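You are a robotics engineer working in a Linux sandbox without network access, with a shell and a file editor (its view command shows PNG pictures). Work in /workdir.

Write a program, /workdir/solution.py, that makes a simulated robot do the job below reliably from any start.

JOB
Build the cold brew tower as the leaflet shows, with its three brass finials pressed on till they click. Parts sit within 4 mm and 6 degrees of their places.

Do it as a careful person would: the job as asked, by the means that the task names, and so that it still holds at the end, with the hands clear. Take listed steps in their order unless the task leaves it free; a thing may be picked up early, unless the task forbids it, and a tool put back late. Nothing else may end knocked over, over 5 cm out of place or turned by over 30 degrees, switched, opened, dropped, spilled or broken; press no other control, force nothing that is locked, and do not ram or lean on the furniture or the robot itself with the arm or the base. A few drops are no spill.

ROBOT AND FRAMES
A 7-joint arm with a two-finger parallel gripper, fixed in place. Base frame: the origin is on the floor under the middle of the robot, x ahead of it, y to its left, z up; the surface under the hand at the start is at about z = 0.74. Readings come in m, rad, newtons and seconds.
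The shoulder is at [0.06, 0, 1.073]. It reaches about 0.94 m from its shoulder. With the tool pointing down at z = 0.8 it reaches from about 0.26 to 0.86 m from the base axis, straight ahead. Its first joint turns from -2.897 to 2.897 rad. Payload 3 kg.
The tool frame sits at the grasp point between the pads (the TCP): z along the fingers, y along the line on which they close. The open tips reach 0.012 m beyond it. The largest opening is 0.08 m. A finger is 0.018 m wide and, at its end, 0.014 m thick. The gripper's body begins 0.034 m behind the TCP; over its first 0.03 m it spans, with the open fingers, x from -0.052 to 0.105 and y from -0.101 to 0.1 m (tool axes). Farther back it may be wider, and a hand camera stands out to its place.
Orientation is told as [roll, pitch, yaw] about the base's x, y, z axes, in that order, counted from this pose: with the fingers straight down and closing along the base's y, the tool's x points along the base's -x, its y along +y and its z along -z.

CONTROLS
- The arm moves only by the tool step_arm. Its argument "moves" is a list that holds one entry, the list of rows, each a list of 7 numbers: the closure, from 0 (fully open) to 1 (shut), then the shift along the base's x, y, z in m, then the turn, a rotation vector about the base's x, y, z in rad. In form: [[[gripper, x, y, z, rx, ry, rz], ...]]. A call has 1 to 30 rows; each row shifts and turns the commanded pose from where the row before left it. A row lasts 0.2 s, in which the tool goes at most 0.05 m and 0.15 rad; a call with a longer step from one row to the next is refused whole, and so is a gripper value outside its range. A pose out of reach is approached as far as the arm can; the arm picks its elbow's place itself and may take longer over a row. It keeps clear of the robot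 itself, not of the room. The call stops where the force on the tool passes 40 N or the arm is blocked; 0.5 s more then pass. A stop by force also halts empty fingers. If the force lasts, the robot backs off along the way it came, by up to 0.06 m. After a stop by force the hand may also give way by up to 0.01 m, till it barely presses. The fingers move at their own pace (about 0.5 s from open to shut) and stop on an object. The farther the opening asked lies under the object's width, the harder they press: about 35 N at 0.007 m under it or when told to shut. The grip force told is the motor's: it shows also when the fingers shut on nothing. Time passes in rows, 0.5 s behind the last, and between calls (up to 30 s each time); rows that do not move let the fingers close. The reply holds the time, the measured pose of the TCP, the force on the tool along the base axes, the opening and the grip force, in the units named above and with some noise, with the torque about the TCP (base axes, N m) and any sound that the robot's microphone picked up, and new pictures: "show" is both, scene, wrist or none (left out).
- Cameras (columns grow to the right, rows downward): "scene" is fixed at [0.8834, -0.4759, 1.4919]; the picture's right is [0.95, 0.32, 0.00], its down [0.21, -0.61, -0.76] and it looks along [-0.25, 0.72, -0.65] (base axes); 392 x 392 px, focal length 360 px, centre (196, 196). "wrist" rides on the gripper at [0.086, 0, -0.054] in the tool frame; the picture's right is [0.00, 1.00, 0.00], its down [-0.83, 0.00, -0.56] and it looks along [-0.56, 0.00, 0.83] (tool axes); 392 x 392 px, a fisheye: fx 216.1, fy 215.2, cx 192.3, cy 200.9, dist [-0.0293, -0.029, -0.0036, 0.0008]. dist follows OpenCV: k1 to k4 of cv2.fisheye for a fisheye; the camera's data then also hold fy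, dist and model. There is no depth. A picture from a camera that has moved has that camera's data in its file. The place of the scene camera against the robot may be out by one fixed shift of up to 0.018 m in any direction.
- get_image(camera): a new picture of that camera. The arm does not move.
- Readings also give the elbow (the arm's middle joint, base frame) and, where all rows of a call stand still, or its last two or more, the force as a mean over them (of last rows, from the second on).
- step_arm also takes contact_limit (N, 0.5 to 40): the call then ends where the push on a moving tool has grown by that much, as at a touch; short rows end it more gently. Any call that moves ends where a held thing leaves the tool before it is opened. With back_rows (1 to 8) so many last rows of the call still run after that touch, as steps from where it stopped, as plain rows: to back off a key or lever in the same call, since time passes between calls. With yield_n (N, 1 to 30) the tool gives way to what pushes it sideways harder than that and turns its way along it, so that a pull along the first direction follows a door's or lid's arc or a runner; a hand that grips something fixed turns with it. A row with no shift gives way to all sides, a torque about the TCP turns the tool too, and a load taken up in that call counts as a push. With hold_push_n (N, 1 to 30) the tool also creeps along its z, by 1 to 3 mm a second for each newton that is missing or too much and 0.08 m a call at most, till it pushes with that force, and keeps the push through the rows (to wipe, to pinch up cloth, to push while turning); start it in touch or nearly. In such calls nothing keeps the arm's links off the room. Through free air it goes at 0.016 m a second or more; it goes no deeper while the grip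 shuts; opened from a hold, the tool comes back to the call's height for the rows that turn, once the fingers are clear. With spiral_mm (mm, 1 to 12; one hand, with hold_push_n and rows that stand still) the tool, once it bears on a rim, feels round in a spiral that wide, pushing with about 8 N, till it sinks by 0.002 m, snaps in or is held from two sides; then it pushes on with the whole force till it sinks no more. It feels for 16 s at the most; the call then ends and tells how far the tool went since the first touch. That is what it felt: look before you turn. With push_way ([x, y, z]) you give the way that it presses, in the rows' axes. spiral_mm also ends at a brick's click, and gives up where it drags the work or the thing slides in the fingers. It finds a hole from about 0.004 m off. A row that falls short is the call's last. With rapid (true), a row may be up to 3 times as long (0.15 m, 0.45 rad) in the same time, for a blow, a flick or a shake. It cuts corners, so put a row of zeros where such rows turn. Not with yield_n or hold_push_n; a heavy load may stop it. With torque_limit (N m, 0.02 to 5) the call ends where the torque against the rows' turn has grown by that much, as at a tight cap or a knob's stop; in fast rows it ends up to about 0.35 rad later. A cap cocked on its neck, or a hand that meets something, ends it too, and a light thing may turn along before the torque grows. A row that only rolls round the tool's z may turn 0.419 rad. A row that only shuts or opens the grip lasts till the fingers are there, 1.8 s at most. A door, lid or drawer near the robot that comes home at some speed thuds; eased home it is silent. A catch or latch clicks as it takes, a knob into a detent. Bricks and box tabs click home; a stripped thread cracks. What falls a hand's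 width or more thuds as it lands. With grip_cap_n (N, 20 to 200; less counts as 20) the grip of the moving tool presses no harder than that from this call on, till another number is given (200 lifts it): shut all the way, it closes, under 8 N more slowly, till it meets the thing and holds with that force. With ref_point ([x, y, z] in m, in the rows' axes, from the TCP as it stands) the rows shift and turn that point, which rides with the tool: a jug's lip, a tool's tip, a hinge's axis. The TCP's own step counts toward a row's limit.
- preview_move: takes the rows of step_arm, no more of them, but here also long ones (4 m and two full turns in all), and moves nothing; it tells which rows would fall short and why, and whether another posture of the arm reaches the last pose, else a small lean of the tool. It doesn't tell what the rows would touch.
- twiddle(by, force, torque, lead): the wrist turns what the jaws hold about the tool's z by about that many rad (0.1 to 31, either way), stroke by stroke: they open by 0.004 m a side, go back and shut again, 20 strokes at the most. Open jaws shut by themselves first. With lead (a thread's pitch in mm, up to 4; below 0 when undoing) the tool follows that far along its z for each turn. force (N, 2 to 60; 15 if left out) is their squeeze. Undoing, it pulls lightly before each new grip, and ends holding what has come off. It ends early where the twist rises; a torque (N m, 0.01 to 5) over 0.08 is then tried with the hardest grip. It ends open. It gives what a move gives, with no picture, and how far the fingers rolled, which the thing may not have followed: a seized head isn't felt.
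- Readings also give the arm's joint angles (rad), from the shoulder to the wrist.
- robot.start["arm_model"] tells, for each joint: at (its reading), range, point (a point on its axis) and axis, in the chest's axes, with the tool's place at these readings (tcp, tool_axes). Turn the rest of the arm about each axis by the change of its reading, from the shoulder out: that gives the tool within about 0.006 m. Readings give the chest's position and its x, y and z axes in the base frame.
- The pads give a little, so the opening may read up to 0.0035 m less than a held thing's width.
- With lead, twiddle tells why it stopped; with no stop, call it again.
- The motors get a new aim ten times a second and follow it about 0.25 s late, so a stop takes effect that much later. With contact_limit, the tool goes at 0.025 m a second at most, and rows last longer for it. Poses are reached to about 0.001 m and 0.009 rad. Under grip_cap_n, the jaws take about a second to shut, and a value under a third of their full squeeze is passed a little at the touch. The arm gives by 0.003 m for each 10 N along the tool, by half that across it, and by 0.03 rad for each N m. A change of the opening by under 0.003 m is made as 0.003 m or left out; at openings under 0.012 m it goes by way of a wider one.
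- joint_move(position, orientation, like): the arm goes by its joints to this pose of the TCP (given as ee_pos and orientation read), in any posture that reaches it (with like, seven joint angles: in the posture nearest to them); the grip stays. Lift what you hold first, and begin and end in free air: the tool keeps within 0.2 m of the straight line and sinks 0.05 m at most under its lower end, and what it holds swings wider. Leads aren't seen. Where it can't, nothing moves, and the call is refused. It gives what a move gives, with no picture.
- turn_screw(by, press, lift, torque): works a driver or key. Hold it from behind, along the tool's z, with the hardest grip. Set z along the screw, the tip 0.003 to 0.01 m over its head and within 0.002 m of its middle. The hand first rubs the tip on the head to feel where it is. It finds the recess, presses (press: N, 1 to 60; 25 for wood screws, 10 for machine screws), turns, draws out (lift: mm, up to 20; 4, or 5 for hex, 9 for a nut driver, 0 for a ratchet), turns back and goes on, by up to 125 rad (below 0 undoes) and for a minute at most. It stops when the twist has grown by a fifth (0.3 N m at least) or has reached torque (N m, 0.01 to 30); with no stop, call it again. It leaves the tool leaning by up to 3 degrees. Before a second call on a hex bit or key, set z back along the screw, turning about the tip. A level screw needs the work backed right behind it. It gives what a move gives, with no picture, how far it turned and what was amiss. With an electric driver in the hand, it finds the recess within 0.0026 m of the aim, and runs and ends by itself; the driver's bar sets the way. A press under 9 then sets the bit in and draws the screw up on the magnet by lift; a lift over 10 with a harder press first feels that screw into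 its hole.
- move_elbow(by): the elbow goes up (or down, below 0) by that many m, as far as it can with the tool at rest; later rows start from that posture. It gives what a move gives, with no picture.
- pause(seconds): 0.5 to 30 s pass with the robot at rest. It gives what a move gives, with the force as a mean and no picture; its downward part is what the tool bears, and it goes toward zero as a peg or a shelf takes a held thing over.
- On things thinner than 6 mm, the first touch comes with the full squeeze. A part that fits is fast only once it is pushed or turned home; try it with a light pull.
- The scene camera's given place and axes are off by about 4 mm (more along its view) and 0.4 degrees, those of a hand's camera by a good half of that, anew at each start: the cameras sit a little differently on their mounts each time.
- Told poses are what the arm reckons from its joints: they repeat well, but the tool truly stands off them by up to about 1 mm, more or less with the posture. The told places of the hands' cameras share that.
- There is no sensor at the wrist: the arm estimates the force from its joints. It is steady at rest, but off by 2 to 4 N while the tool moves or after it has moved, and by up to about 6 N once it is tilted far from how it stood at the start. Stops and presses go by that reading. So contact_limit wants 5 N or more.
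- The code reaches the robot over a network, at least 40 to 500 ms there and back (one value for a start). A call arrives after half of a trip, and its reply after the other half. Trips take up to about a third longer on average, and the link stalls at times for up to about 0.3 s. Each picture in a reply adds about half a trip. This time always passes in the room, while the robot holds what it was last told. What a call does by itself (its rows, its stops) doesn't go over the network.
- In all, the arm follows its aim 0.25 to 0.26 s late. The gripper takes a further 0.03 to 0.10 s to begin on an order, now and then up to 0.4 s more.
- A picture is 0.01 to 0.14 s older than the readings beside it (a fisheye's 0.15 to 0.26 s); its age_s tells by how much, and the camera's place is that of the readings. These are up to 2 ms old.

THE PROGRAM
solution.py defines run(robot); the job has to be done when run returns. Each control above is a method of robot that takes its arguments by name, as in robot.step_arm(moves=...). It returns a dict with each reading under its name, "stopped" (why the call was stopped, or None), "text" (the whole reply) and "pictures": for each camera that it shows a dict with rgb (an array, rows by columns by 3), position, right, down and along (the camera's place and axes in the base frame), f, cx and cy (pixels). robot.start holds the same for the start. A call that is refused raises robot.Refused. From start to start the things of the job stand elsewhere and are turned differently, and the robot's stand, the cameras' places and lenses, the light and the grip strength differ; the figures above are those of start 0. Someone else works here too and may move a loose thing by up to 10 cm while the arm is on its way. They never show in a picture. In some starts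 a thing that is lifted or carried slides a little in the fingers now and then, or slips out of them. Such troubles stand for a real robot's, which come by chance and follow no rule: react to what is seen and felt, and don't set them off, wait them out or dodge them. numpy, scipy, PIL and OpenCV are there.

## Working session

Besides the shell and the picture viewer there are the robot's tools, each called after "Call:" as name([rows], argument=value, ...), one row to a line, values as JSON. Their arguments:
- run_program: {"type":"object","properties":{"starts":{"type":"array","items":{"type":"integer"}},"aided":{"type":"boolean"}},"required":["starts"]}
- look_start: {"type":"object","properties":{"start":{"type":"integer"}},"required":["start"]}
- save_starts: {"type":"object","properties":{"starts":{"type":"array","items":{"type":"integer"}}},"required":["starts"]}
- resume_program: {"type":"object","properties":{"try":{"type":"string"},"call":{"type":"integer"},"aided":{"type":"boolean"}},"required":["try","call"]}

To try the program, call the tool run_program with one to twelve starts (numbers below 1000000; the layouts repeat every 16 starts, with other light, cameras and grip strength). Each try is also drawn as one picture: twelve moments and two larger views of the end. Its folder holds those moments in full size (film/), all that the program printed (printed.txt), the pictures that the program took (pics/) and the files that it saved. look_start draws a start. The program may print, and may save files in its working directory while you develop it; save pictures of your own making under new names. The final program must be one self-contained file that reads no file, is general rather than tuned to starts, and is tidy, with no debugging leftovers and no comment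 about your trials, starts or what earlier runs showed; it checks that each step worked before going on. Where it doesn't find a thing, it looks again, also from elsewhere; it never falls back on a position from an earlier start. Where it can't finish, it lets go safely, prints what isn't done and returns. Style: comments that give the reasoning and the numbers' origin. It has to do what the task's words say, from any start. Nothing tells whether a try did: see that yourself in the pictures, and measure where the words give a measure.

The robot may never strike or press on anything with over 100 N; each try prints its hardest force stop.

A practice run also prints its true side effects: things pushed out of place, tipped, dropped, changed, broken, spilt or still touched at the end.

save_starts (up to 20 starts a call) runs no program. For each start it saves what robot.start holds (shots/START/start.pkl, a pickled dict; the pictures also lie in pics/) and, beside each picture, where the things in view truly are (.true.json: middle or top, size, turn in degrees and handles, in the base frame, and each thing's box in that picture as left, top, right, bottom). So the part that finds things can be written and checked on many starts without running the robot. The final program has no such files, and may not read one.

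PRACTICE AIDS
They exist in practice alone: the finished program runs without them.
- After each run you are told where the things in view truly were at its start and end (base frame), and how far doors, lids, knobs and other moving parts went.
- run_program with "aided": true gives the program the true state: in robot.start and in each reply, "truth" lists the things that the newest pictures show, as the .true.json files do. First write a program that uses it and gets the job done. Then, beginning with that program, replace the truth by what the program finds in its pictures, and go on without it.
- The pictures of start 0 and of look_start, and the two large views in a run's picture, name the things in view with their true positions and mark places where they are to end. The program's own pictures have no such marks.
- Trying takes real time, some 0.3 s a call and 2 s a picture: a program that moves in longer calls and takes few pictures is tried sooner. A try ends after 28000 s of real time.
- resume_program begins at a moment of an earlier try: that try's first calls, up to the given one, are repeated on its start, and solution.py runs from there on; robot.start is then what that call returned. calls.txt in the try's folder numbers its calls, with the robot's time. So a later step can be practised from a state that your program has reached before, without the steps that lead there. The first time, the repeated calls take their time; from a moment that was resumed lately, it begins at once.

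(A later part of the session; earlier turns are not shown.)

```bash
cd /workdir && cat src/c_map.py src/d_room.py src/e_arm.py
```

```text
# --------------------------------------------------------------------------
# Finding things on the table, to within a few millimetres.
# --------------------------------------------------------------------------

CELL = 0.002
LEAFLET_HALF = 0.21    # the leaflet is an A3 sheet that leans back by 30 degrees

# Bigger and plainer things come first, as each find blanks out its place.
LOOSE_KINDS = ["shelf", "shelf", "red lid", "blue lid", "coaster", "white lid", "grounds glass",
               "water glass", "carafe", "filter", "finial", "finial", "finial"]


def ramp(value, low, high):
    return np.clip((value - low) / (high - low), 0, 1)


def tints(rgb):
    """Warmth (red over blue), greenness and lightness as logarithms, so that
    light and colour cast only add a constant to them."""
    red, green, blue = np.moveaxis(np.log(rgb + 6), -1, 0)
    return np.stack([red - blue, green - (red + blue) / 2, (red + green + blue) / 3], -1)


def mean_over(image, inside, reach):
    """Mean of the image over a figure round each cell; inside(x, y) draws it."""
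    kernel = inside(*np.meshgrid(*[span(CELL * np.ceil(reach / CELL), CELL)] * 2)).astype(np.float32)
    return cv2.filter2D(image.astype(np.float32), -1, kernel / kernel.sum())


def ring_mean(image, inner, outer):
    return mean_over(image, lambda x, y: (np.hypot(x, y) >= inner) & (np.hypot(x, y) <= outer), outer)


def box_mean(image, yaw, xs, ys):
    def inside(x, y):
        along, across = x * np.cos(yaw) + y * np.sin(yaw), y * np.cos(yaw) - x * np.sin(yaw)
        return (along >= xs[0]) & (along <= xs[1]) & (across >= ys[0]) & (across <= ys[1])
    return mean_over(image, inside, np.hypot(np.abs(xs).max(), np.abs(ys).max()))


class TableMap:
    """Views laid over each other as seen from straight above.  What is at the
    chosen height comes out sharp; colours are told against the table's."""

    def __init__(self, views, middle, reach):
        x, y = np.meshgrid(middle[0] + span(reach, CELL), middle[1] + span(reach, CELL))
        self.cells = np.stack([x, y, np.full_like(x, TABLE)], -1)
        self.views = [(view, self.against_table(view)) for view in views]
        self.layers = {}

    @staticmethod
    def against_table(view):
        """The table is the one large bluish surface under the camera."""
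        colours = tints(view.rgb)
        under = np.stack(np.meshgrid(span(0.6, 0.01), span(0.6, 0.01), [0.0]), -1)[:, :, 0]
        uv = view.project(under * (view.eye[2] - TABLE + 0.1) / 0.4 + [*view.eye[:2], TABLE])
        seen = sample(colours, uv)[view.shows(uv)]
        cool = np.percentile(seen[:, 0], 10)
        return colours - np.median(seen[np.abs(seen[:, 0] - cool) < 0.1], 0)

    def layer(self, height):
        """Warmth, greenness and lightness on a level plane; near views count most."""
        if height not in self.layers:
            total, weights = np.zeros(self.cells.shape, np.float32), np.zeros(self.cells.shape[:2], np.float32)
            for view, colours in self.views:
                reach = 2.5 * (view.eye[2] - TABLE)
                near = np.ix_(np.abs(self.cells[:, 0, 1] - view.eye[1]) < reach,
                              np.abs(self.cells[0, :, 0] - view.eye[0]) < reach)
                points = self.cells[near] + height * UP
                if points.size:
                    uv = view.project(points)
                    weight = view.shows(uv) * (0.3 / np.linalg.norm(points - view.eye, axis=-1)) ** 4
                    total[near] += weight[..., None] * sample(colours, uv)
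                    weights[near] += weight
            unseen = weights == 0
            total[unseen], weights[unseen] = (0.3, 0, -2), 1    # nothing in the kit is this dark
            self.layers[height] = np.moveaxis(total / weights[..., None], -1, 0)
        return self.layers[height]

    def bare(self, height=0.0):
        warm, green, light = self.layer(height)
        return ramp(np.abs(warm), 0.18, 0.09) * ramp(light, -1.2, -0.9)

    def walnut(self, height):
        warm, green, light = self.layer(height)
        return ramp(warm, 0.22, 0.4) * ramp(green, 0.0, -0.025) * ramp(green, -0.2, -0.13) * ramp(light, 0.2, 0.0)

    def band(self, signal, r):
        """How much a thin circle stands out on both sides, all the way round."""
        stands_out = []
        for middle in np.arange(8) * np.pi / 4:
            inner, on, outer = (
                mean_over(signal, lambda x, y: (np.abs(np.hypot(x, y) - radius) < 0.0014)
                          & (np.abs(wrap(np.arctan2(y, x) - middle)) < np.pi / 8), r + 0.006)
                for radius in (r - 0.0045, r, r + 0.0045))
            stands_out.append(on - np.maximum(inner, outer))
        return np.sort(stands_out, 0)[1:-1].mean(0)

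    def score(self, kind, yaw):
        """How well the kind fits at each cell: about 1 on it, about 0 elsewhere.
        The limits lie between the table's colour and that of the material."""
        if kind == "base":
            return ring_mean(self.walnut(0.026), 0, 0.085) - ring_mean(self.walnut(0.026), 0.1, 0.115)
        if kind == "shelf":
            wood = self.walnut(0.012)
            arms = np.min([box_mean(wood, yaw + third, (0.04, 0.078), (-0.012, 0.012)) for third in THIRDS], 0)
            gaps = np.mean([box_mean(wood, yaw + third, (-0.075, -0.05), (-0.02, 0.02)) for third in THIRDS], 0)
            return (arms + ring_mean(wood, 0.026, 0.038)) / 2 - (gaps + ring_mean(wood, 0, 0.014)) / 2
        if kind == "rack":
            warm, green, _ = self.layer(0.024)
            wood = ramp(warm, 0.4, 0.65) * ramp(green, -0.05, -0.01)
            return 2 * box_mean(wood, yaw, (-0.1, 0.1), (-0.05, 0.05)) - 1.6 * box_mean(wood, yaw, (-0.115, 0.115), (-0.065, 0.065))
        if kind == "leaflet":    # the middle of its foot line, with yaw pointing into it
            warm, _, light = self.layer(0.0)
            paper = ramp(warm, 0.1, 0.2) * ramp(light, -0.05, 0.15)
            return (box_mean(paper, yaw, (0, 0.03), (-LEAFLET_HALF, LEAFLET_HALF))
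                    * box_mean(self.bare(), yaw, (-0.02, 0), (-LEAFLET_HALF, LEAFLET_HALF)))
        shape = SHAPES[kind]
        r = shape.solid[0][2]
        if shape.clear:
            warm, green, _ = self.layer(round(np.mean([edge[0][0, 2] for edge in shape.edges[:2]]), 3))
            signal = {"carafe": 40 * warm, "grounds glass": 10 * warm - 20 * green,
                      "water glass": -20 * warm - 20 * green}[kind]
            green = self.layer(0.03)[1]    # the glass itself is a little greener than the table
            tint = ramp(ring_mean(green, 0, r) - np.minimum(ring_mean(green, r + 0.01, r + 0.025), 0.01), -0.004, 0.012)
            return (self.band(signal, r) * (0.2 + 0.8 * tint if kind == "carafe" else 1)
                    * ramp(ring_mean(self.bare(), 0, 0.05), 0.15, 0.45))
        if shape.height > 0.1:    # only on its axis is a post wood or brass at every height
            slices = [ramp(self.layer(height)[0], 0.2, 0.4) for height in (0.025, 0.06, 0.095)]
            return (np.min([ring_mean(cut, 0, 0.7 * r) for cut in slices], 0)
                    - np.min([ring_mean(cut, r + 0.005, r + 0.012) for cut in slices], 0))
        height = {"filter": 0.004, "finial": 0.012}.get(kind, 0.016)
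        warm, green, light = self.layer(height)
        pale = ramp(warm, 0.08, 0.15) * ramp(warm, 0.5, 0.35)
        material = {"red lid": ramp(warm, 0.3, 0.6) * ramp(green, -0.12, -0.2),
                    "blue lid": ramp(warm, -0.15, -0.3),
                    "coaster": ramp(warm, 0.5, 0.68) * ramp(green, -0.05, -0.015),
                    "white lid": pale * ramp(light, 0.1, 0.35),
                    "filter": pale * ramp(light, -0.5, -0.25),
                    "finial": ramp(warm, 0.35, 0.65) * ramp(green, -0.01, 0.04)}[kind]
        hole = 0.009 if kind.endswith("lid") else 0
        return (ring_mean(material, hole, r - 0.001) - ring_mean(material, r + 0.004, r + 0.012)) \
            * ramp(ring_mean(self.bare(), r + 0.01, r + 0.03), 0.1, 0.3)

    def inland(self):
        """Distance from each cell to the table's edge; negative off the table."""
        bare = cv2.morphologyEx((self.bare() > 0.5).astype(np.uint8), cv2.MORPH_OPEN, np.ones((9, 9), np.uint8))
        patches = cv2.findContours(bare, cv2.RETR_EXTERNAL, cv2.CHAIN_APPROX_SIMPLE)[0]
        top = np.zeros_like(bare)
        cv2.fillConvexPoly(top, cv2.convexHull(max(patches, key=cv2.contourArea)), 1)
        return CELL * (cv2.distanceTransform(top, cv2.DIST_L2, 5) - cv2.distanceTransform(1 - top, cv2.DIST_L2, 5))

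    def room(self, cylinders):
        """Distance from each cell to the nearest of the cylinders."""
        room = np.full(self.cells.shape[:2], 1.0)
        for x, y, r, _, _ in cylinders:
            room = np.minimum(room, np.hypot(self.cells[..., 0] - x, self.cells[..., 1] - y) - r)
        return room

    def find(self, kind, others):
        """The best place for the kind that is not taken by others, and its score."""
        period = {"shelf": THIRDS[1], "rack": np.pi, "leaflet": 2 * np.pi}.get(kind, 0.1)
        radius = SHAPES[kind].solid[0][2] if kind in SHAPES else 0
        allowed = self.room(cylinders_of(others)) > radius - 0.005

        def best_at(yaw):
            score = self.score(kind, yaw) * allowed
            return score.max(), yaw, self.cells.reshape(-1, 3)[score.argmax()]

        best = max(map(best_at, np.arange(0, period, 0.2)), key=lambda b: b[0])
        if period > 0.1:
            best = max(map(best_at, best[1] + span(0.09, 0.03)), key=lambda b: b[0])
        return standing(kind, best[2], best[1]), best[0]


# --------------------------------------------------------------------------
# Where the hand may go: reach, clearance, grips and routes.
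# --------------------------------------------------------------------------

CAMERA_AHEAD = 0.086        # the wrist camera stands out this far along the tool's x
WRIST_REACH = 0.708         # shoulder to wrist; the links add up to 0.719
TWISTS = (-1.85, 3.4)       # tool yaw less azimuth that the last joint allows, 0.2 to spare
AMPLE = 0.012               # clearance beyond which a grip gets no better
TIGHT = 0.003               # least clearance that is accepted


@dataclass
class Pose:
    """A pose of the tool.  At twist 0 the camera is on the robot's side of the
    fingers; a positive pitch raises the camera and tips the fingers toward it.
    The tool never rolls, so the pads stay flat on upright sides."""
    tcp: np.ndarray
    yaw: float
    pitch: float = 0.0

    @property
    def axes(self):
        return turn(self.yaw, self.pitch) @ FINGERS_DOWN

    @property
    def twist(self):
        """Counted within the last joint's travel, so it is unambiguous."""
        middle = np.mean(TWISTS)
        return middle + wrap(self.yaw - polar(self.tcp)[1] - middle)

    def moved(self, shift):
        return replace(self, tcp=self.tcp + shift)

    def at_height(self, z):
        return self.moved((z - self.tcp[2]) * UP)

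    def wrist(self):
        """The wrist lies 0.207 behind the TCP and 0.088 toward the robot."""
        fingers, outward = self.axes[:, 2], heading(polar(self.tcp)[1])
        aside = outward - fingers * (outward @ fingers)
        return self.tcp - 0.207 * fingers - 0.088 * aside / np.linalg.norm(aside)

    def overreach(self):
        return np.linalg.norm(self.wrist() - SHOULDER) - WRIST_REACH

    def possible(self):
        near = polar(self.wrist())[0] < 0.17    # the hand would meet the robot's own column
        return self.overreach() <= 0 and not near and TWISTS[0] <= self.twist <= TWISTS[1]

    def within_reach(self):
        pose = self
        while pose.overreach() > 0 and polar(pose.tcp)[0] > 0.3:
            pose = pose.moved(-heading(polar(pose.tcp)[1]) * (pose.overreach() + 0.001))
        return pose


def facing(tcp, twist, pitch=0.0):
    return Pose(np.array(tcp, float), polar(tcp)[1] + twist, pitch)


def box_points(x, y, z, step=0.007):
    """Points on the faces of a box, as balls of no size."""
    axes = [np.linspace(*limits, int(np.ceil(abs(limits[1] - limits[0]) / step)) + 1) for limits in (x, y, z)]
    grid = np.stack(np.meshgrid(*axes, [0.0], indexing="ij"), -1)[:, :, :, 0]
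    skin = np.ones(grid.shape[:3], bool)
    skin[1:-1, 1:-1, 1:-1] = False
    return grid[skin]


# The hand in tool axes as balls (x, y, z, r), from the data sheet and from
# scene pictures: body, its thicker top, a box at the back, the camera with its
# stalk, then the arm's last link and the handle on it.
HAND = np.vstack([box_points((-0.021, 0.021), (-0.101, 0.101), (-0.035, -0.065), 0.009),
                  box_points((-0.028, 0.028), (-0.101, 0.101), (-0.08, -0.115), 0.014),
                  box_points((-0.053, -0.028), (-0.016, 0.016), (-0.048, -0.09), 0.009),
                  box_points((0.07, 0.112), (-0.016, 0.016), (-0.048, -0.09), 0.009),
                  [[0.045, 0, -0.1, 0.018], [0.07, 0, -0.095, 0.018], [0, 0, -0.15, 0.048],
                   [0, -0.06, -0.14, 0.036], [0, 0, -0.21, 0.06]]])
FINGER = np.vstack([box_points((-0.010, 0.010), (0, 0.015), (0.0127, -0.008), 0.005),
                    box_points((-0.011, 0.011), (0.002, 0.022), (-0.014, -0.019), 0.006),
                    box_points((-0.011, 0.011), (0.002, 0.027), (-0.025, -0.035), 0.006)])


def hand_balls(opening, held=None):
    """The hand with its fingers, and with the part that it holds (in tool axes)."""
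    finger = FINGER + [0, opening / 2, 0, 0]
    balls = [HAND, finger, finger * [1, -1, 1, 1]]
    for x, y, r, bottom, top in held.shape.solid if held else ():
        for z in np.linspace(bottom, top, 2 + int((top - bottom) / 0.015)):
            points = held.point(heading(np.arange(10) * np.pi / 5) * r + [x, y, z])
            balls.append(np.c_[points, np.zeros(len(points))])
    return np.vstack(balls)


def forearm_balls(pose):
    """Wrist to elbow, with the elbow up; the links are 0.327 and 0.393 long."""
    wrist = pose.wrist()
    reach = wrist - SHOULDER
    length = min(np.linalg.norm(reach), 0.719)
    way = reach / np.linalg.norm(reach)
    along = (length ** 2 + 0.327 ** 2 - 0.393 ** 2) / (2 * length)
    rise = UP - way * way[2]
    elbow = SHOULDER + along * way + np.sqrt(max(0.327 ** 2 - along ** 2, 0)) * rise / np.linalg.norm(rise)
    centres = wrist + np.linspace(0, 1, 10)[:, None] * (elbow - wrist)
    return np.c_[centres, np.full(len(centres), 0.075)]


class Room:
    """The fixed surroundings: the leaflet, and the wall behind the table."""

    def __init__(self, table_map, leaflet):
        self.cells, self.inland, self.leaflet = table_map.cells, table_map.inland(), leaflet

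    def from_edge(self, points):
        cell = (points[..., :2] - self.cells[0, 0, :2]) / CELL
        return sample(self.inland, np.clip(cell, 0, len(self.inland) - 1))

    def from_leaflet(self, points):
        if self.leaflet is None:
            return np.ones(points.shape[:-1])
        inward, aside, up = np.moveaxis((points - self.leaflet.at) @ self.leaflet.axes, -1, 0)
        # A sheet that rises at 60 degrees to 0.26; its ends are known less well.
        return np.max([0.5 * up - 0.866 * inward - 0.003, np.abs(aside) - LEAFLET_HALF - 0.015, up - 0.27], 0)

    def clearance(self, pose, balls, cylinders):
        """Least distance from hand and forearm to the cylinders and the room."""
        balls = np.vstack([np.c_[balls[:, :3] @ pose.axes.T + pose.tcp, balls[:, 3]], forearm_balls(pose)])
        points, radii = balls[:, :3], balls[:, 3]
        least = min((self.from_leaflet(points) - radii).min(), points[:len(HAND), 2].min() - TABLE)
        far = np.hypot(*(points - SHOULDER)[:, :2].T) > 0.9    # only there can the table end at a wall
        if far.any():
            least = min(least, (self.from_edge(points[far]) - radii[far]).min())
        low = points[:, 2] - radii < cylinders[:, 4].max(initial=0) + 0.05
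        if low.any():
            points, radii = points[low].astype(np.float32), radii[low]
            corner = np.abs(cylinders[:, :2] - pose.tcp[:2]).max(1) - cylinders[:, 2]
            x, y, r, bottom, top = cylinders[(corner < 0.22) | (cylinders[:, 4] > TABLE + 0.1)].T[:, :, None].astype(np.float32)
            out = np.hypot(points[:, 0] - x, points[:, 1] - y) - r
            over = np.maximum(points[:, 2] - top, bottom - points[:, 2])
            gaps = np.hypot(np.maximum(out, 0), np.maximum(over, 0)) + np.minimum(np.maximum(out, over), 0)
            least = (gaps - radii).min(initial=least)
        return least

    def shaft(self, pose, rise, balls, cylinders):
        """Least clearance on the way straight up from a pose."""
        if not pose.possible() or not pose.moved(rise * UP).possible():
            return -1.0
        least = 1.0
        for lift in np.linspace(0, rise, 2 + int(rise / 0.02)):
            least = min(least, self.clearance(pose.moved(lift * UP), balls, cylinders))
            if least < 0:
                break
        return least

    def route(self, start, goal, balls, cylinders):
        """Legs of poses from start to goal: up, across and down, as low as is
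        safe, and bowed toward the robot if the tower is in the way."""
        ends = [(pose, min(self.clearance(pose, balls, cylinders), 0.02)) for pose in (start, goal)]

        def spare(pose):
            # 25 mm are wanted in passing; near the ends, what the ends allow.
            wanted = min([0.025] + [gap - 0.002 + 0.3 * (apart(pose.tcp, end.tcp) + 0.1 * abs(wrap(pose.yaw - end.yaw)))
                                    for end, gap in ends])
            return self.clearance(pose, balls, cylinders) - wanted

        lowest, best = max(start.tcp[2], goal.tcp[2]), (-np.inf, None)
        options = [(height, bow) for height in np.arange(lowest, max(lowest, 1.25) + 0.01, 0.025) for bow in (0, 0.12, 0.3)]
        for height, bow in sorted(options, key=lambda option: option[0] + 0.6 * option[1]):
            high = start.at_height(height), goal.at_height(height)
            legs = [sweep(start, high[0]), sweep(*high, bow), sweep(high[1], goal)]
            worst = np.inf
            for pose in (pose for leg in legs for pose in leg):
                worst = min(worst, spare(pose))
                if worst < best[0]:
                    break
            if worst >= 0:
                return legs
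            best = max(best, (worst, legs), key=lambda b: b[0])
        if best[0] < -0.012:
            raise Trouble("no clear way for the hand")
        return best[1]


def sweep(start, goal, bow=0.0):
    """Poses round the shoulder from start to goal, 2.5 cm or 0.1 rad apart."""
    first, last = (np.array([*polar(pose.tcp), pose.tcp[2], pose.twist, pose.pitch]) for pose in (start, goal))
    change = np.abs(last - first)
    length = np.linalg.norm(change[:3] * [1, max(first[0], last[0]), 1]) + 2 * bow
    count = int(np.ceil(max(length / 0.025, (change[1] + change[3] + change[4]) / 0.1) - 1e-6))
    poses = []
    for share in np.arange(1, count + 1) / max(count, 1):
        r, azimuth, z, twist, pitch = first + share * (last - first)
        r = max(r - bow * np.sin(np.pi * share), min(r, 0.36))
        poses.append(Pose(heading(azimuth) * r + [*SHOULDER[:2], z], azimuth + twist, pitch).within_reach())
    return poses


@dataclass
class Grip:
    """How the tool stands to an upright part.  arm is, for a shelf, the angle of
    the gripped arm from the tool's yaw; round parts are taken at their middle,
    or with the TCP a little behind it."""
    kind: str
    pitch: float
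    arm: float = 0.0
    behind: float = 0.0

    @property
    def opening(self):
        return SHAPES[self.kind].width + 0.010    # 5 mm a side to come down with

    def pose(self, at, yaw):
        # The fingertips end 0.0127 beyond the TCP and are 0.018 wide; the
        # middle of the pads is 0.003 beyond it.
        dip = 0.0127 * np.cos(self.pitch) + 0.009 * abs(np.sin(self.pitch))
        tcp = at + (SHAPES[self.kind].tips + dip) * UP + (0.003 * np.sin(self.pitch) + self.behind) * heading(yaw)
        if self.kind == "shelf":
            tcp = tcp + 0.053 * heading(yaw + self.arm)    # between the ring and the arm's hole
        return Pose(tcp, yaw, self.pitch)

    def yaws(self, part):
        if self.kind == "shelf":
            return part.yaw + THIRDS - self.arm
        return polar(part.at)[1] + np.arange(-10, 20) * np.pi / 18


def in_tool(part, tcp, axes):
    return replace(part, at=(part.at - tcp) @ axes, axes=axes.T @ part.axes)


def in_room(held, tcp, axes):
    return replace(held, at=tcp + axes @ held.at, axes=axes @ held.axes)


# --------------------------------------------------------------------------
# The arm.
# --------------------------------------------------------------------------

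FULL_OPENING = 0.08
TOUCH = 7.0    # N; the force reading wanders by up to 4 N while the arm moves


class Arm:
    """Turns poses into rows.  Rows count from the commanded pose, so that is
    kept here; after a stop it is wherever the tool has come to rest."""

    def __init__(self, robot):
        self.robot = robot
        self.closure = float(np.clip(1 - robot.start["opening"] / FULL_OPENING, 0, 1))
        self.adopt(robot.start)

    def adopt(self, reply):
        self.reply = reply
        self.aim_tcp, self.aim_axes = self.tcp, self.axes

    @property
    def tcp(self):
        return np.array(self.reply["ee_pos"], float)

    @property
    def axes(self):
        return tool_axes(self.reply)

    @property
    def opening(self):
        return self.reply["opening"]

    @property
    def pose(self):
        """The commanded pose."""
        across, fingers = self.aim_axes[:, 1], self.aim_axes[:, 2]
        yaw = np.arctan2(-across[0], across[1])
        return Pose(self.aim_tcp, yaw, np.arctan2(-fingers @ heading(yaw), -fingers[2]))

    def rows_to(self, pose, step):
        shift = pose.tcp - self.aim_tcp
        rotation = Rotation.from_matrix(pose.axes @ self.aim_axes.T).as_rotvec()
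        count = int(np.ceil(max(np.linalg.norm(shift) / step, np.linalg.norm(rotation) / 0.12, 1)))
        self.aim_tcp, self.aim_axes = pose.tcp, pose.axes
        return [[self.closure, *shift / count, *rotation / count]] * count

    def move(self, poses=(), step=0.03, rest=0, show=None, **guard):
        """Go through the poses, then stand for rest rows.  Returns why the move
        was stopped, or None."""
        rows = [row for pose in poses for row in self.rows_to(pose, step)] + [[self.closure] + [0] * 6] * rest
        while rows:
            batch, rows = np.array(rows[:30], float).tolist(), rows[30:]
            extra = {"show": show} if show and not rows else {}
            self.reply = self.robot.step_arm(moves=[batch], **extra, **guard)
            DEV.call(self, batch, guard)  #dev
            short = not rows and np.linalg.norm(self.tcp - self.aim_tcp) > 0.008
            if self.reply["stopped"] or short or "hold_push_n" in guard:
                self.adopt(self.reply)
            if self.reply["stopped"] or short:
                return self.reply["stopped"] or "the arm fell short"
        return None

    def jaws(self, opening, **options):
        self.closure = float(np.clip(1 - opening / FULL_OPENING, 0, 1))
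        return self.move(rest=3, **options)

    def straighten(self):
        """The elbow drifts sideways as the wrist turns, which costs reach."""
        if abs(self.reply["joint angles"][2]) > 0.35:
            pose = self.pose
            self.adopt(self.robot.move_elbow(by=0.15))
            DEV.note("elbow", self.reply["joint angles"])  #dev
            self.move([pose])
```

```bash
cd /workdir && cat src/f_job.py
```

```text
# --------------------------------------------------------------------------
# The leaflet.
# --------------------------------------------------------------------------

@dataclass
class Step:
    name: str
    kind: str
    hosts: tuple        # the parts that it sits on
    spot: tuple         # where its foot goes, in a host's frame
    depth: float        # how far it travels from the first possible touch to its seat
    caged: bool = False  # the hand has to reach down between the walnut posts

    def seat(self, tower):
        points = np.array([tower[name].point(self.spot) for name in self.hosts])
        middle, yaw = points.mean(0), tower["base"].yaw
        if len(points) == 3:
            yaw += np.mean(wrap(np.arctan2(*(points - middle)[:, 1::-1].T) - yaw, THIRDS[1]))
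        return Part(self.kind, middle, turn(yaw), built=True)


def leaflet_steps():
    walnut, beech = (tuple(f"{wood} post {n}" for n in (1, 2, 3)) for wood in ("walnut", "beech"))
    return [*(Step(name, "walnut post", ("base",), (*way[:2] * PITCH, 0.010), 0.016)
              for name, way in zip(walnut, heading(THIRDS))),
            Step("coaster", "coaster", ("base",), (0, 0, 0.022), 0.004, caged=True),
            Step("carafe", "carafe", ("coaster",), (0, 0, 0.012), 0.004, caged=True),
            Step("white lid", "white lid", ("carafe",), (0, 0, 0.066), 0.006, caged=True),
            Step("lower shelf", "shelf", walnut, (0, 0, 0.138), 0.024),
            Step("grounds glass", "grounds glass", ("lower shelf",), (0, 0, -0.006), 0.018),
            Step("filter", "filter", ("grounds glass",), (0, 0, 0.003), 0.053),
            Step("red lid", "red lid", ("grounds glass",), (0, 0, 0.050), 0.052),
            *(Step(name, "beech post", (under,), (0, 0, 0.150), 0.012) for name, under in zip(beech, walnut)),
            Step("upper shelf", "shelf", beech, (0, 0, 0.098), 0.024),
            *(Step(f"finial {n}", "finial", (under,), (0, 0, 0.110), 0.012) for n, under in enumerate(beech, 1)),
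            Step("water glass", "water glass", ("upper shelf",), (0, 0, -0.006), 0.018),
            Step("needle", "needle", ("water glass",), (0, 0, 0.003), 0.072),
            Step("blue lid", "blue lid", ("water glass",), (0, 0, 0.069), 0.050)]


PITCHES = np.radians([0, 10, -10, 18, -18, 26, -26, 34, -34, 42, -42])
STEEP = np.radians(22)    # with more tilt than this the camera sees the seat badly
HOVER = 0.012         # a part is lined up this far over its first possible touch
FOUND = 0.55          # map score from which a find is believed
SEEN = 0.25           # share of an outline that must lie on edges


class Builder:
    def __init__(self, robot):
        self.arm = Arm(robot)
        self.start = robot.start
        self.mount = np.zeros(7)
        self.steps = leaflet_steps()
        self.parts = []      # all that stands on the table or in the tower
        self.tower = {}      # name -> part, for what is built
        self.parked = []     # loose parts that have been moved to a better spot
        self.room = None
        self.lost = None     # a part that has fallen and is yet to be found
        self.held = None     # the part in the hand, in tool axes

    # ---- moving and looking ----

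    def besides(self, *parts):
        return [other for other in self.parts if other not in parts]

    def balls(self):
        return hand_balls(max(self.arm.opening, FULL_OPENING * (1 - self.arm.closure)), self.held)

    def held_part(self):
        return in_room(self.held, self.arm.tcp, self.arm.axes)

    def go(self, poses, **options):
        why = self.attempt(poses, **options)
        if why:
            raise Trouble(why)

    def attempt(self, poses, **options):
        """A move that may be stopped; returns why.  Losing the part is trouble."""
        why = self.arm.move(poses, **options)
        if self.held and self.arm.opening < 0.6 * self.held.shape.width:
            self.lost = standing(self.held.kind, self.held_part().at)
            self.parts.append(self.lost)
            self.held = None
            raise Trouble(f"the {self.lost.kind} slipped out of the fingers")
        return why

    def travel(self, goal, **options):
        """Go to a free pose round whatever is in the way."""
        legs = self.room.route(self.arm.pose, goal, self.balls(), cylinders_of(self.parts))
        # A repeated pose makes a still row, which keeps the arm from cutting the corner.
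        self.go([pose for leg in legs for pose in leg + leg[-1:]] or [goal], **options)

    def look(self, pose=None):
        """A wrist picture; it is up to 0.26 s old, so the arm rests first."""
        if pose is None:
            self.go([], rest=2, show="wrist")
        else:
            self.travel(pose, rest=2, show="wrist")
        return View(self.arm.reply, "wrist", self.mount)

    def outlook(self, pose, over, lowest):
        """A free pose like the given one, but higher and with the camera as
        nearly over the point as may be: from above, an error in height does not
        turn into one in position."""
        balls, cylinders = self.balls(), cylinders_of(self.parts)
        camera = pose.tcp + pose.axes @ [CAMERA_AHEAD, 0, -0.054]
        options = [(share, lift) for share in (1, 0.7, 0.4, 0) for lift in np.arange(0, 0.2, 0.015)]
        for share, lift in sorted(options, key=lambda option: option[1] - 0.12 * option[0]):
            shift = share * (over - camera) * [1, 1, 0] if over is not None else 0
            found = pose.at_height(lowest + lift).moved(shift)
            if found.possible() and self.room.clearance(found, balls, cylinders) > 0.01:
                return found
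        return pose.at_height(lowest + 0.1).within_reach()

    # ---- the survey ----

    def scan(self, stops):
        """Pictures from 0.25 over the table, which is above all loose parts."""
        views = []
        for r, azimuth, twist in stops:
            pose = facing(heading(azimuth) * r + [*SHOULDER[:2], TABLE + 0.25], twist)
            if self.room:
                views.append(self.look(self.outlook(pose, None, pose.tcp[2])))
            else:
                self.go(sweep(self.arm.pose, pose), rest=2, show="wrist")
                views.append(View(self.arm.reply, "wrist", self.mount))
        return views

    def survey(self):
        """Find the base, calibrate the camera on it and map everything else."""
        views = [View(self.start, camera, self.mount) for camera in ("scene", "wrist")]
        base, score = TableMap(views, SHOULDER, 0.9).find("base", [])
        if score < FOUND:
            views = self.scan((0.55, azimuth, 0) for azimuth in np.arange(1.8, -1.9, -0.6))
            base, score = TableMap(views, SHOULDER, 0.9).find("base", [])
        if score < FOUND:
            raise Trouble("the base is nowhere to be seen")
        fan = polar(base.at)[1] + np.linspace(0.75, -0.75, 5)
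        views = self.scan([(0.42, azimuth, 0) for azimuth in fan] + [(0.66, azimuth, 0) for azimuth in fan[::-1]]
                          + [(0.70, azimuth, np.pi) for azimuth in fan])

        base, _ = TableMap(views, base.at, 0.2).find("base", [])
        middle = base.point([[0, 0, 0.026]])
        near = [view for view in views if apart(view.eye, base.at) < 0.27 and view.shows(view.project(middle))[0]]
        self.mount, base, support = calibrate(near, self.base_in(near, base, []), [], self.mount, 1.0)
        DEV.note("calibrated", self.mount * 1e3, base.at, base.yaw, support)  #dev
        if support < SEEN:
            raise Trouble("the base's outline does not fit the pictures")
        for view in views:
            view.remount(self.mount)
        self.tower["base"] = base = replace(base, built=True)
        self.map_table(views, base)

    @staticmethod
    def base_in(views, base, others):
        """The base's exact place and the turn of its holes, from a rough place."""
        nearest = min(views, key=lambda view: apart(view.eye, base.at))
        found, _ = measure([nearest], base, others, (0.01, 0.01, 0.005, 0, 0, 1),
                           [(0, span(0.012, 0.002)), (1, span(0.012, 0.002)), (5, span(np.pi / 3, 0.035))])
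        return standing("base", found.at, found.yaw)

    def refine_mount(self):
        """Views of the base from four sides and two heights pin the camera's
        mount down at working distance."""
        base, views = self.tower["base"], []
        stops = [(np.pi, 0.2), (np.pi, 0.09), (np.pi / 2, 0.09), (0, 0.09), (-np.pi / 2, 0.09), (0, 0.2)]
        for _ in range(3 * len(stops)):
            twist, height = stops[len(views)]
            pose = facing(base.at, twist)
            views.append(self.look(self.outlook(pose.moved(0.05 * heading(pose.yaw)), None, TABLE + height)))
            if not self.locate(replace(base), views[-1], self.besides(base)):
                self.find_again(base)
                views = []
            if len(views) == len(stops):
                self.mount, found, support = calibrate(views, base, self.besides(base), self.mount, 0.5)
                DEV.note("calibrated", self.mount * 1e3, found.at, found.yaw, support)  #dev
                base.at, base.axes = found.at, found.axes
                return
        raise Trouble("the base did not stay where it was seen")

    def map_table(self, views, base):
        table = TableMap(views, base.at, 0.6)
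        leaflet, score = table.find("leaflet", [])
        self.room = Room(table, leaflet if score > 0.4 else None)
        self.parts = [base]
        for kind in ["rack"] + LOOSE_KINDS:
            part, score = table.find(kind, self.parts)
            DEV.note("found", kind, part.at, round(score, 2))  #dev
            self.parts.append(part)
            if kind == "rack":
                self.parts += self.rack_contents(part, views)

    def rack_contents(self, rack, views):
        """The rack's outline fits either way round; its posts tell which."""
        views = sorted(views, key=lambda view: apart(view.eye, rack.at))[:4]
        found, _ = measure(views, rack, [], (0.005, 0.005, 0, 0, 0, 0.05),
                           [(0, span(0.008, 0.002)), (1, span(0.008, 0.002)), (5, span(0.08, 0.02))])
        rack.at, rack.axes = found.at, found.axes
        best = (-1, [])
        for flip in (1, -1):
            posts = [standing(kind, rack.point(np.multiply(spot, (flip, flip, 1))), z=TABLE + spot[2])
                     for kind, spot in RACK_PLACES]
            support = np.mean([measure(views, post, [rack], (0.001, 0.001, 0, 0, 0, 0))[1] for post in posts])
            DEV.note("rack", flip, support)  #dev
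            best = max(best, (support, posts), key=lambda b: b[0])
        return best[1]

    # ---- planning ----

    def loose(self, kind, among=None):
        return [part for part in (self.parts if among is None else among) if part.kind == kind and not part.built]

    @staticmethod
    def lift_for(part):
        """From the grip up to where the fingertips are over the part, and a part
        from the rack is out of its hole."""
        return max(part.shape.height - part.shape.tips + 0.012, 0.034 * part.racked)

    def best_pose(self, grip, part, cylinders, rise, yaws=None, near=0.0):
        """The tool's pose on the part with the most room, and its merit."""
        balls, best = hand_balls(grip.opening), (-np.inf, None)
        poses = [grip.pose(part.at, yaw) for yaw in (grip.yaws(part) if yaws is None else yaws)]
        for pose in sorted(poses, key=lambda pose: abs(pose.twist - near)):
            cost = 0.0004 * abs(pose.twist - near)
            if AMPLE - cost <= best[0]:
                break
            room = self.room.shaft(pose, rise, balls, cylinders)
            if room >= TIGHT and min(room, AMPLE) - cost > best[0]:
                best = min(room, AMPLE) - cost, pose
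        return best

    def seat_pose(self, grip, seat, cylinders, step, near=0.0):
        if step and step.caged:
            # The hand fits only with its camera in a gap and its back to a post.
            poses = [grip.pose(seat.at, yaw) for yaw in seat.yaw + THIRDS]
            return AMPLE, min((pose for pose in poses if pose.possible()), key=lambda pose: abs(pose.twist - 0.3))
        # The fingertips are meant to come close over what the part sits on.
        merit, pose = self.best_pose(grip, replace(seat, at=seat.at + 0.008 * UP), cylinders,
                                     (step.depth if step else 0) + HOVER, near=near)
        return merit, pose and pose.moved(-0.008 * UP)

    def plan(self, candidates, among, step=None, seat=None, margin=0.0):
        """The best part, grip and pose to take one of the candidates with, such
        that the same grip also serves at the seat.  None if there is none."""
        best = (-np.inf, None)
        for part in candidates:
            cylinders = cylinders_of(other for other in among if other is not part)
            cylinders = cylinders + [0, 0, margin, 0, margin]
            if step and step.caged:
                grips = [Grip(part.kind, 0.0, behind=0.004)]
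            else:
                grips = [Grip(part.kind, pitch, arm) for pitch in PITCHES
                         for arm in ((0, np.pi) if part.kind == "shelf" else (0,))]
            for grip in grips:
                # Upright grips hold best, and a shelf is best held under the camera.
                cost = 0.008 * abs(grip.pitch) + 0.001 * grip.arm
                if AMPLE - cost <= best[0]:
                    continue
                merit, pose = self.best_pose(grip, part, cylinders, self.lift_for(part))
                if pose and seat:
                    merit = min(merit, self.seat_pose(grip, seat, cylinders, step)[0])
                if merit - cost > best[0]:
                    best = merit - cost, (part, grip, pose)
        return best[1]

    def parking_place(self, part, grip):
        """A spot within easy reach where the part can be set down with this grip
        and taken again upright when the tower stands."""
        cells = self.room.cells[::10, ::10].reshape(-1, 3)
        cylinders = cylinders_of(self.besides(part) + list(self.foreseen_tower().values()))
        gaps = (np.hypot(*(cells[:, None, :2] - cylinders[:, :2]).T) - cylinders[:, 2:3]).min(0)
        size = np.abs(np.array(part.shape.solid)[:, :3]).sum(1).max()
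        room = np.min([gaps, self.room.from_edge(cells) - 0.02, self.room.from_leaflet(cells)], 0) - size
        reach = np.hypot(*(cells - SHOULDER)[:, :2].T)
        merit = np.minimum(room, 0.07) - 0.03 * np.hypot(*(cells - part.at)[:, :2].T)
        usable = np.flatnonzero((room > 0.015) & (reach > 0.38) & (reach < 0.74))
        for index in usable[np.argsort(-merit[usable])][:150]:
            spot = replace(part, at=cells[index])
            for yaw in (np.arange(4) * np.pi / 6 if part.kind == "shelf" else (0.0,)):
                spot.axes = turn(yaw)
                if (self.best_pose(replace(grip, pitch=0.0), spot, cylinders, 0.06)[0] > 0.008
                        and self.best_pose(grip, spot, cylinders_of(self.besides(part)), 0.04)[0] > 0.008):
                    return spot
        raise Trouble(f"no free spot for the {part.kind}")

    def foreseen_tower(self):
        tower = dict(self.tower)
        for step in self.steps:
            if step.name not in tower:
                tower[step.name] = step.seat(tower)
        return tower

    def in_the_way(self):
        """A loose part that should be moved now: one that could not be taken at
        its turn, because it is too far for an upright grip, behind the tower or
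        hemmed in; or else the neighbour that hems it in."""
        tower, among = self.foreseen_tower(), list(self.parts)
        for step in self.steps:
            if step.name in self.tower:
                continue
            candidates = self.loose(step.kind, among)
            plan = self.plan(candidates, among, step, tower[step.name], margin=0.002)
            movable = [part for part in among if part.kind in LOOSE_KINDS and not part.built and part not in self.parked]
            if plan and abs(plan[1].pitch) > STEEP and plan[0] in movable and self.plan([plan[0]], self.parts):
                return plan[0]
            if plan is None:
                for part in (part for part in candidates if part in movable):
                    if self.plan([part], self.parts):
                        return part
                for part in sorted(movable, key=lambda part: apart(part.at, candidates[0].at))[:5]:
                    rest = [other for other in among if other is not part]
                    if part not in candidates and self.plan([part], self.parts) and self.plan(candidates, rest):
                        return part
            among.remove(plan[0] if plan else candidates[0])
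            among.append(tower[step.name])
        return None

    # ---- taking ----

    @staticmethod
    def locate(part, view, others):
        """Measure a standing part in a close view; False if it is not there."""
        search = [(0, span(0.007, 0.001)), (1, span(0.007, 0.001))]
        spread = [0.004, 0.004, 0.0004, 0, 0, 0]
        if part.kind in ("shelf", "base"):
            search, spread[5] = search + [(5, span(0.06, 0.03))], 0.05
        found, support = measure([view], part, others, spread, search)
        DEV.fit("locate", view, part, found, support, others)  #dev
        if support >= SEEN:
            part.at, part.axes = np.r_[found.at[:2], part.at[2]], found.axes
        return support >= SEEN

    def find_again(self, part):
        """Someone has moved the part, or the base or rack that it stands in: look
        down on the neighbourhood, from up to three sides."""
        if part.built:
            group = list(self.tower.values())
        elif part.racked:
            group = self.loose("rack") + [other for other in self.parts if other.racked]
        else:
            group = [part]
        carrier, others, views = replace(group[0]), self.besides(*group), []
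        lowest = max(cylinders_of(group)[:, 4].max() + 0.06, TABLE + 0.18) + (self.held.shape.tips if self.held else 0)
        for twist in (self.arm.pose.twist, 0.0, np.pi):
            views.append(self.look(self.outlook(facing(carrier.at, twist).within_reach(), carrier.at, lowest)))
            found, score = TableMap(views, carrier.at, 0.2).find(carrier.kind, others)
            DEV.note("again", carrier.kind, found.at, score)  #dev
            if score >= FOUND:
                break
        else:
            raise Trouble(f"the {carrier.kind} is not near where it was")
        if carrier.kind == "base":
            found = self.base_in(views, replace(found, axes=carrier.axes), others)
        period = {"base": THIRDS[1], "shelf": THIRDS[1], "rack": np.pi}.get(carrier.kind)
        rotation = turn(wrap(found.yaw - carrier.yaw, period) if period else 0.0)
        for member in group:
            member.at, member.axes = found.at + rotation @ (member.at - carrier.at), rotation @ member.axes

    def take(self, candidates, step=None):
        """Look at one of the candidates, grip it and lift it.  Returns the grip."""
        for _ in range(5):
            plan = self.plan(candidates, self.parts, step, step and step.seat(self.tower))
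            if plan is None:
                raise Trouble(f"no room for a grip on the {candidates[0].kind}")
            part, grip, pose = plan
            DEV.note("plan", part.kind, "r %.2f twist %.2f pitch %.2f" % (polar(part.at)[0], pose.twist, grip.pitch))  #dev
            before, rise = replace(part), self.lift_for(part)
            self.arm.closure = 1 - grip.opening / FULL_OPENING
            slender = part.shape.height > 0.1    # its sides are seen best from the slant
            view = self.look(self.outlook(pose, None if slender else part.at, pose.tcp[2] + rise))
            if not self.locate(part, view, self.besides(part)):
                self.find_again(part)
            elif apart(before.at, part.at) < 0.005:
                break
        else:
            raise Trouble(f"the {part.kind} was never where it was looked for")
        pose = grip.pose(part.at, pose.yaw + wrap(part.yaw - before.yaw))
        self.travel(pose.moved(rise * UP))
        self.go([pose], step=0.005, contact_limit=TOUCH)
        self.servo(np.zeros(3), pose.tcp, 0.0005)
        self.arm.jaws(0.0)
        view = self.look()
        DEV.note("gripped", part.kind, self.arm.opening, self.arm.reply["finger_force"])  #dev
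        if abs(self.arm.opening - part.shape.width + 0.001) > 0.0025:
            self.arm.jaws(grip.opening)
            self.go([pose.moved(rise * UP)], step=0.01)
            raise Trouble(f"the jaws closed to {self.arm.opening:.4f} on the {part.kind}")
        self.parts.remove(part)
        self.held = in_tool(part, self.arm.tcp, self.arm.axes)
        DEV.note("held at", self.held.at * 1e3)  #dev
        self.held.at[1] = 0.0    # the jaws have centred it
        self.first_seen, _ = self.in_hand(view, self.held, (0.002, 0.002, 0.0005, 0, 0.01, 0), "ref")
        self.go([self.arm.pose.moved(rise * UP)], step=0.006)
        return grip

    def in_hand(self, view, held, spread, tag, search=()):
        """The held part as a picture shows it, in tool axes."""
        tcp, axes, level = self.arm.tcp, self.arm.axes, turn(self.arm.pose.yaw)
        found, support = measure([view], in_room(held, tcp, axes), self.parts, spread, search, level, tcp)
        DEV.fit(tag, view, in_room(held, tcp, axes), found, support, self.parts, level)  #dev
        return in_tool(found, tcp, axes), support

    def check_hand(self, view, tag):
        now, support = self.in_hand(view, self.first_seen, (0.002, 0.0005, 0.003, 0, 0.05, 0), tag,
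                                    [(0, span(0.003, 0.001)), (2, span(0.007, 0.001) - 0.005), (4, span(0.04, 0.02))])
        if support > SEEN and abs(now.at[2] - self.first_seen.at[2]) > 0.0025:
            DEV.note("SLID", (now.at - self.first_seen.at) * 1e3)  #dev
            self.held = replace(now, at=self.held.at + now.at - self.first_seen.at)
            self.first_seen = now

    # ---- placing ----

    def servo(self, point, goal, within=0.00025):
        """Bring a point of the tool over the goal, by the readings: the arm stops
        up to 0.8 mm from where it is sent."""
        for _ in range(3):
            miss = (goal - self.arm.tcp - self.arm.axes @ point) * [1, 1, 0]
            if np.linalg.norm(miss) < within:
                break
            self.go([self.arm.pose.moved(miss)], rest=1)

    def pose_for(self, seat, yaw):
        """The tool's pose that holds the part upright on the seat."""
        axis = FINGERS_DOWN @ self.held.axes[:, 2]
        pose = Pose(np.zeros(3), yaw, -np.arctan2(axis[0], axis[2]))
        if self.held.kind == "shelf":
            pose.yaw += wrap(seat.yaw - in_room(self.held, pose.tcp, pose.axes).yaw, THIRDS[1])
        return pose.moved(seat.at - pose.axes @ self.held.at)

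    def measure_hosts(self, step, views, tag):
        for name in step.hosts:
            host = self.tower[name]
            spread = (0.003, 0.003, 0.0004, 0, 0, 0.02 * (host.kind in ("base", "shelf")))
            others = self.besides(host) + [self.held_part()] * (self.held is not None and tag != "aim0")
            found, support = measure(views, host, others, spread, [(0, span(0.003, 0.001)), (1, span(0.003, 0.001))])
            DEV.fit(tag, views[-1], host, found, support, others, turn(self.arm.pose.yaw))  #dev
            if support < 0.12 and tag == "aim":
                self.find_again(host)
            if support >= SEEN and tag == "aim":
                host.at, host.axes = np.r_[found.at[:2], host.at[2]], found.axes

    def put(self, grip, seat, step=None):
        """Set the held part on its seat, let go and look at it."""
        depth = step.depth if step else 0.0
        _, pose = self.seat_pose(grip, seat, cylinders_of(self.parts), step, self.arm.pose.twist if not step else 0.0)
        if pose is None:
            raise Trouble(f"no room for the hand at the {grip.kind}'s place")
        yaw = pose.yaw
        DEV.note("seat twist %.2f" % pose.twist, np.round(self.arm.reply["joint angles"], 2))  #dev
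        free = self.pose_for(seat, yaw).tcp[2] + depth + HOVER
        if step and step.caged:
            free = max(free, TABLE + 0.172 - 0.02)    # the hand's body is over the pins
        if step and step.kind != "shelf":
            view = self.look(self.outlook(self.pose_for(seat, yaw), seat.at, free))
            self.check_hand(view, "hand0")
            self.measure_hosts(step, [view], "aim")
            seat = step.seat(self.tower)
        self.travel(self.pose_for(seat, yaw).at_height(free))
        hover = self.pose_for(seat, yaw).moved((depth + HOVER) * UP)
        if step and step.caged:
            self.servo(self.held.at, seat.at, 0.0005)
            self.go([hover], step=0.005, contact_limit=TOUCH)
        view = self.look()
        if step:
            self.measure_hosts(step, [view], "hover")
        self.check_hand(view, "hand")
        self.go([self.pose_for(seat, yaw).moved((depth + 0.003) * UP)], step=0.003, rest=1, contact_limit=TOUCH)
        self.servo(self.held.at, seat.at)
        DEV.note("miss", (self.held_part().at - seat.at) * 1e3, "lean", self.held_part().lean)  #dev
        why = self.attempt([self.arm.pose.moved(-(depth + 0.006) * UP)], step=0.002, contact_limit=TOUCH)
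        DEV.note("down", step and step.name, (why or "")[:30], (self.held_part().at - seat.at) * 1e3, self.arm.reply["ft_force"])  #dev
        self.in_hand(self.look(), self.first_seen, (0.002, 0.0005, 0.003, 0, 0.05, 0), "touch")
        if self.held_part().at[2] - seat.at[2] > 0.0015:
            self.attempt([], rest=10, hold_push_n=28 if grip.kind == "finial" else 12, push_way=[0, 0, -1])
            DEV.note("pushed", (self.held_part().at - seat.at) * 1e3, self.arm.reply["ft_force"])  #dev
            self.in_hand(self.look(), self.first_seen, (0.002, 0.0005, 0.003, 0, 0.05, 0), "pushed")
        part = replace(seat, at=self.held_part().at)
        self.arm.jaws(grip.opening)
        self.held = None
        self.parts.append(seat)
        up = self.arm.pose.moved((part.shape.height - part.shape.tips + 0.025) * UP)
        if step and step.caged:
            up = up.at_height(max(up.tcp[2], free))
        self.go([up], step=0.006)
        view = self.look()
        found, support = measure([view], part, self.besides(seat), (0.001, 0.001, 0.003, 0.02, 0.02, 0.02 * (part.kind == "shelf")),
                                 [(2, span(0.006, 0.001))])
        DEV.fit("placed", view, seat, found, support, self.besides(seat), turn(yaw))  #dev
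        seat.at = np.r_[found.at[:2], part.at[2] if seat.kind in ("filter", "needle", "coaster") else seat.at[2]]
        if step:
            self.tower[step.name] = seat
        else:
            self.parked.append(seat)
        self.arm.straighten()

    def do(self, step):
        while step is self.steps[0] and (part := self.in_the_way()):
            DEV.note("=== park", part.kind)  #dev
            grip = self.take([part])
            self.put(grip, self.parking_place(part, grip))
        DEV.note("===", step.name)  #dev
        if step.kind == "shelf":
            seat = step.seat(self.tower)
            pose = facing(seat.at, 0.0)
            self.measure_hosts(step, [self.look(self.outlook(pose, seat.at, seat.at[2] + 0.06))], "aim")
        candidates = self.loose(step.kind)
        # A post that stands free on the table goes first: it could be knocked over.
        grip = self.take([part for part in candidates if not part.racked] or candidates, step)
        self.put(grip, step.seat(self.tower), step)

    def build(self):
        self.survey()
        self.refine_mount()
        for step in self.steps:
            for _ in range(3):
                try:
                    if self.lost:
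                        self.find_again(self.lost)
                        self.lost = None
                    self.do(step)
                    break
                except Trouble as trouble:
                    print(f"{step.name}: {trouble}")
                    if self.held:
                        raise
            else:
                raise Trouble(f"the {step.name} is not in place")
        self.travel(facing(heading(polar(self.arm.tcp)[1]) * 0.38 + [*SHOULDER[:2], 1.15], 0.0))


def run(robot):
    builder = Builder(robot)
    try:
        builder.build()
    except Trouble as trouble:
        print("Not finished:", trouble)
    finally:  #dev
        DEV.save(builder)  #dev
```

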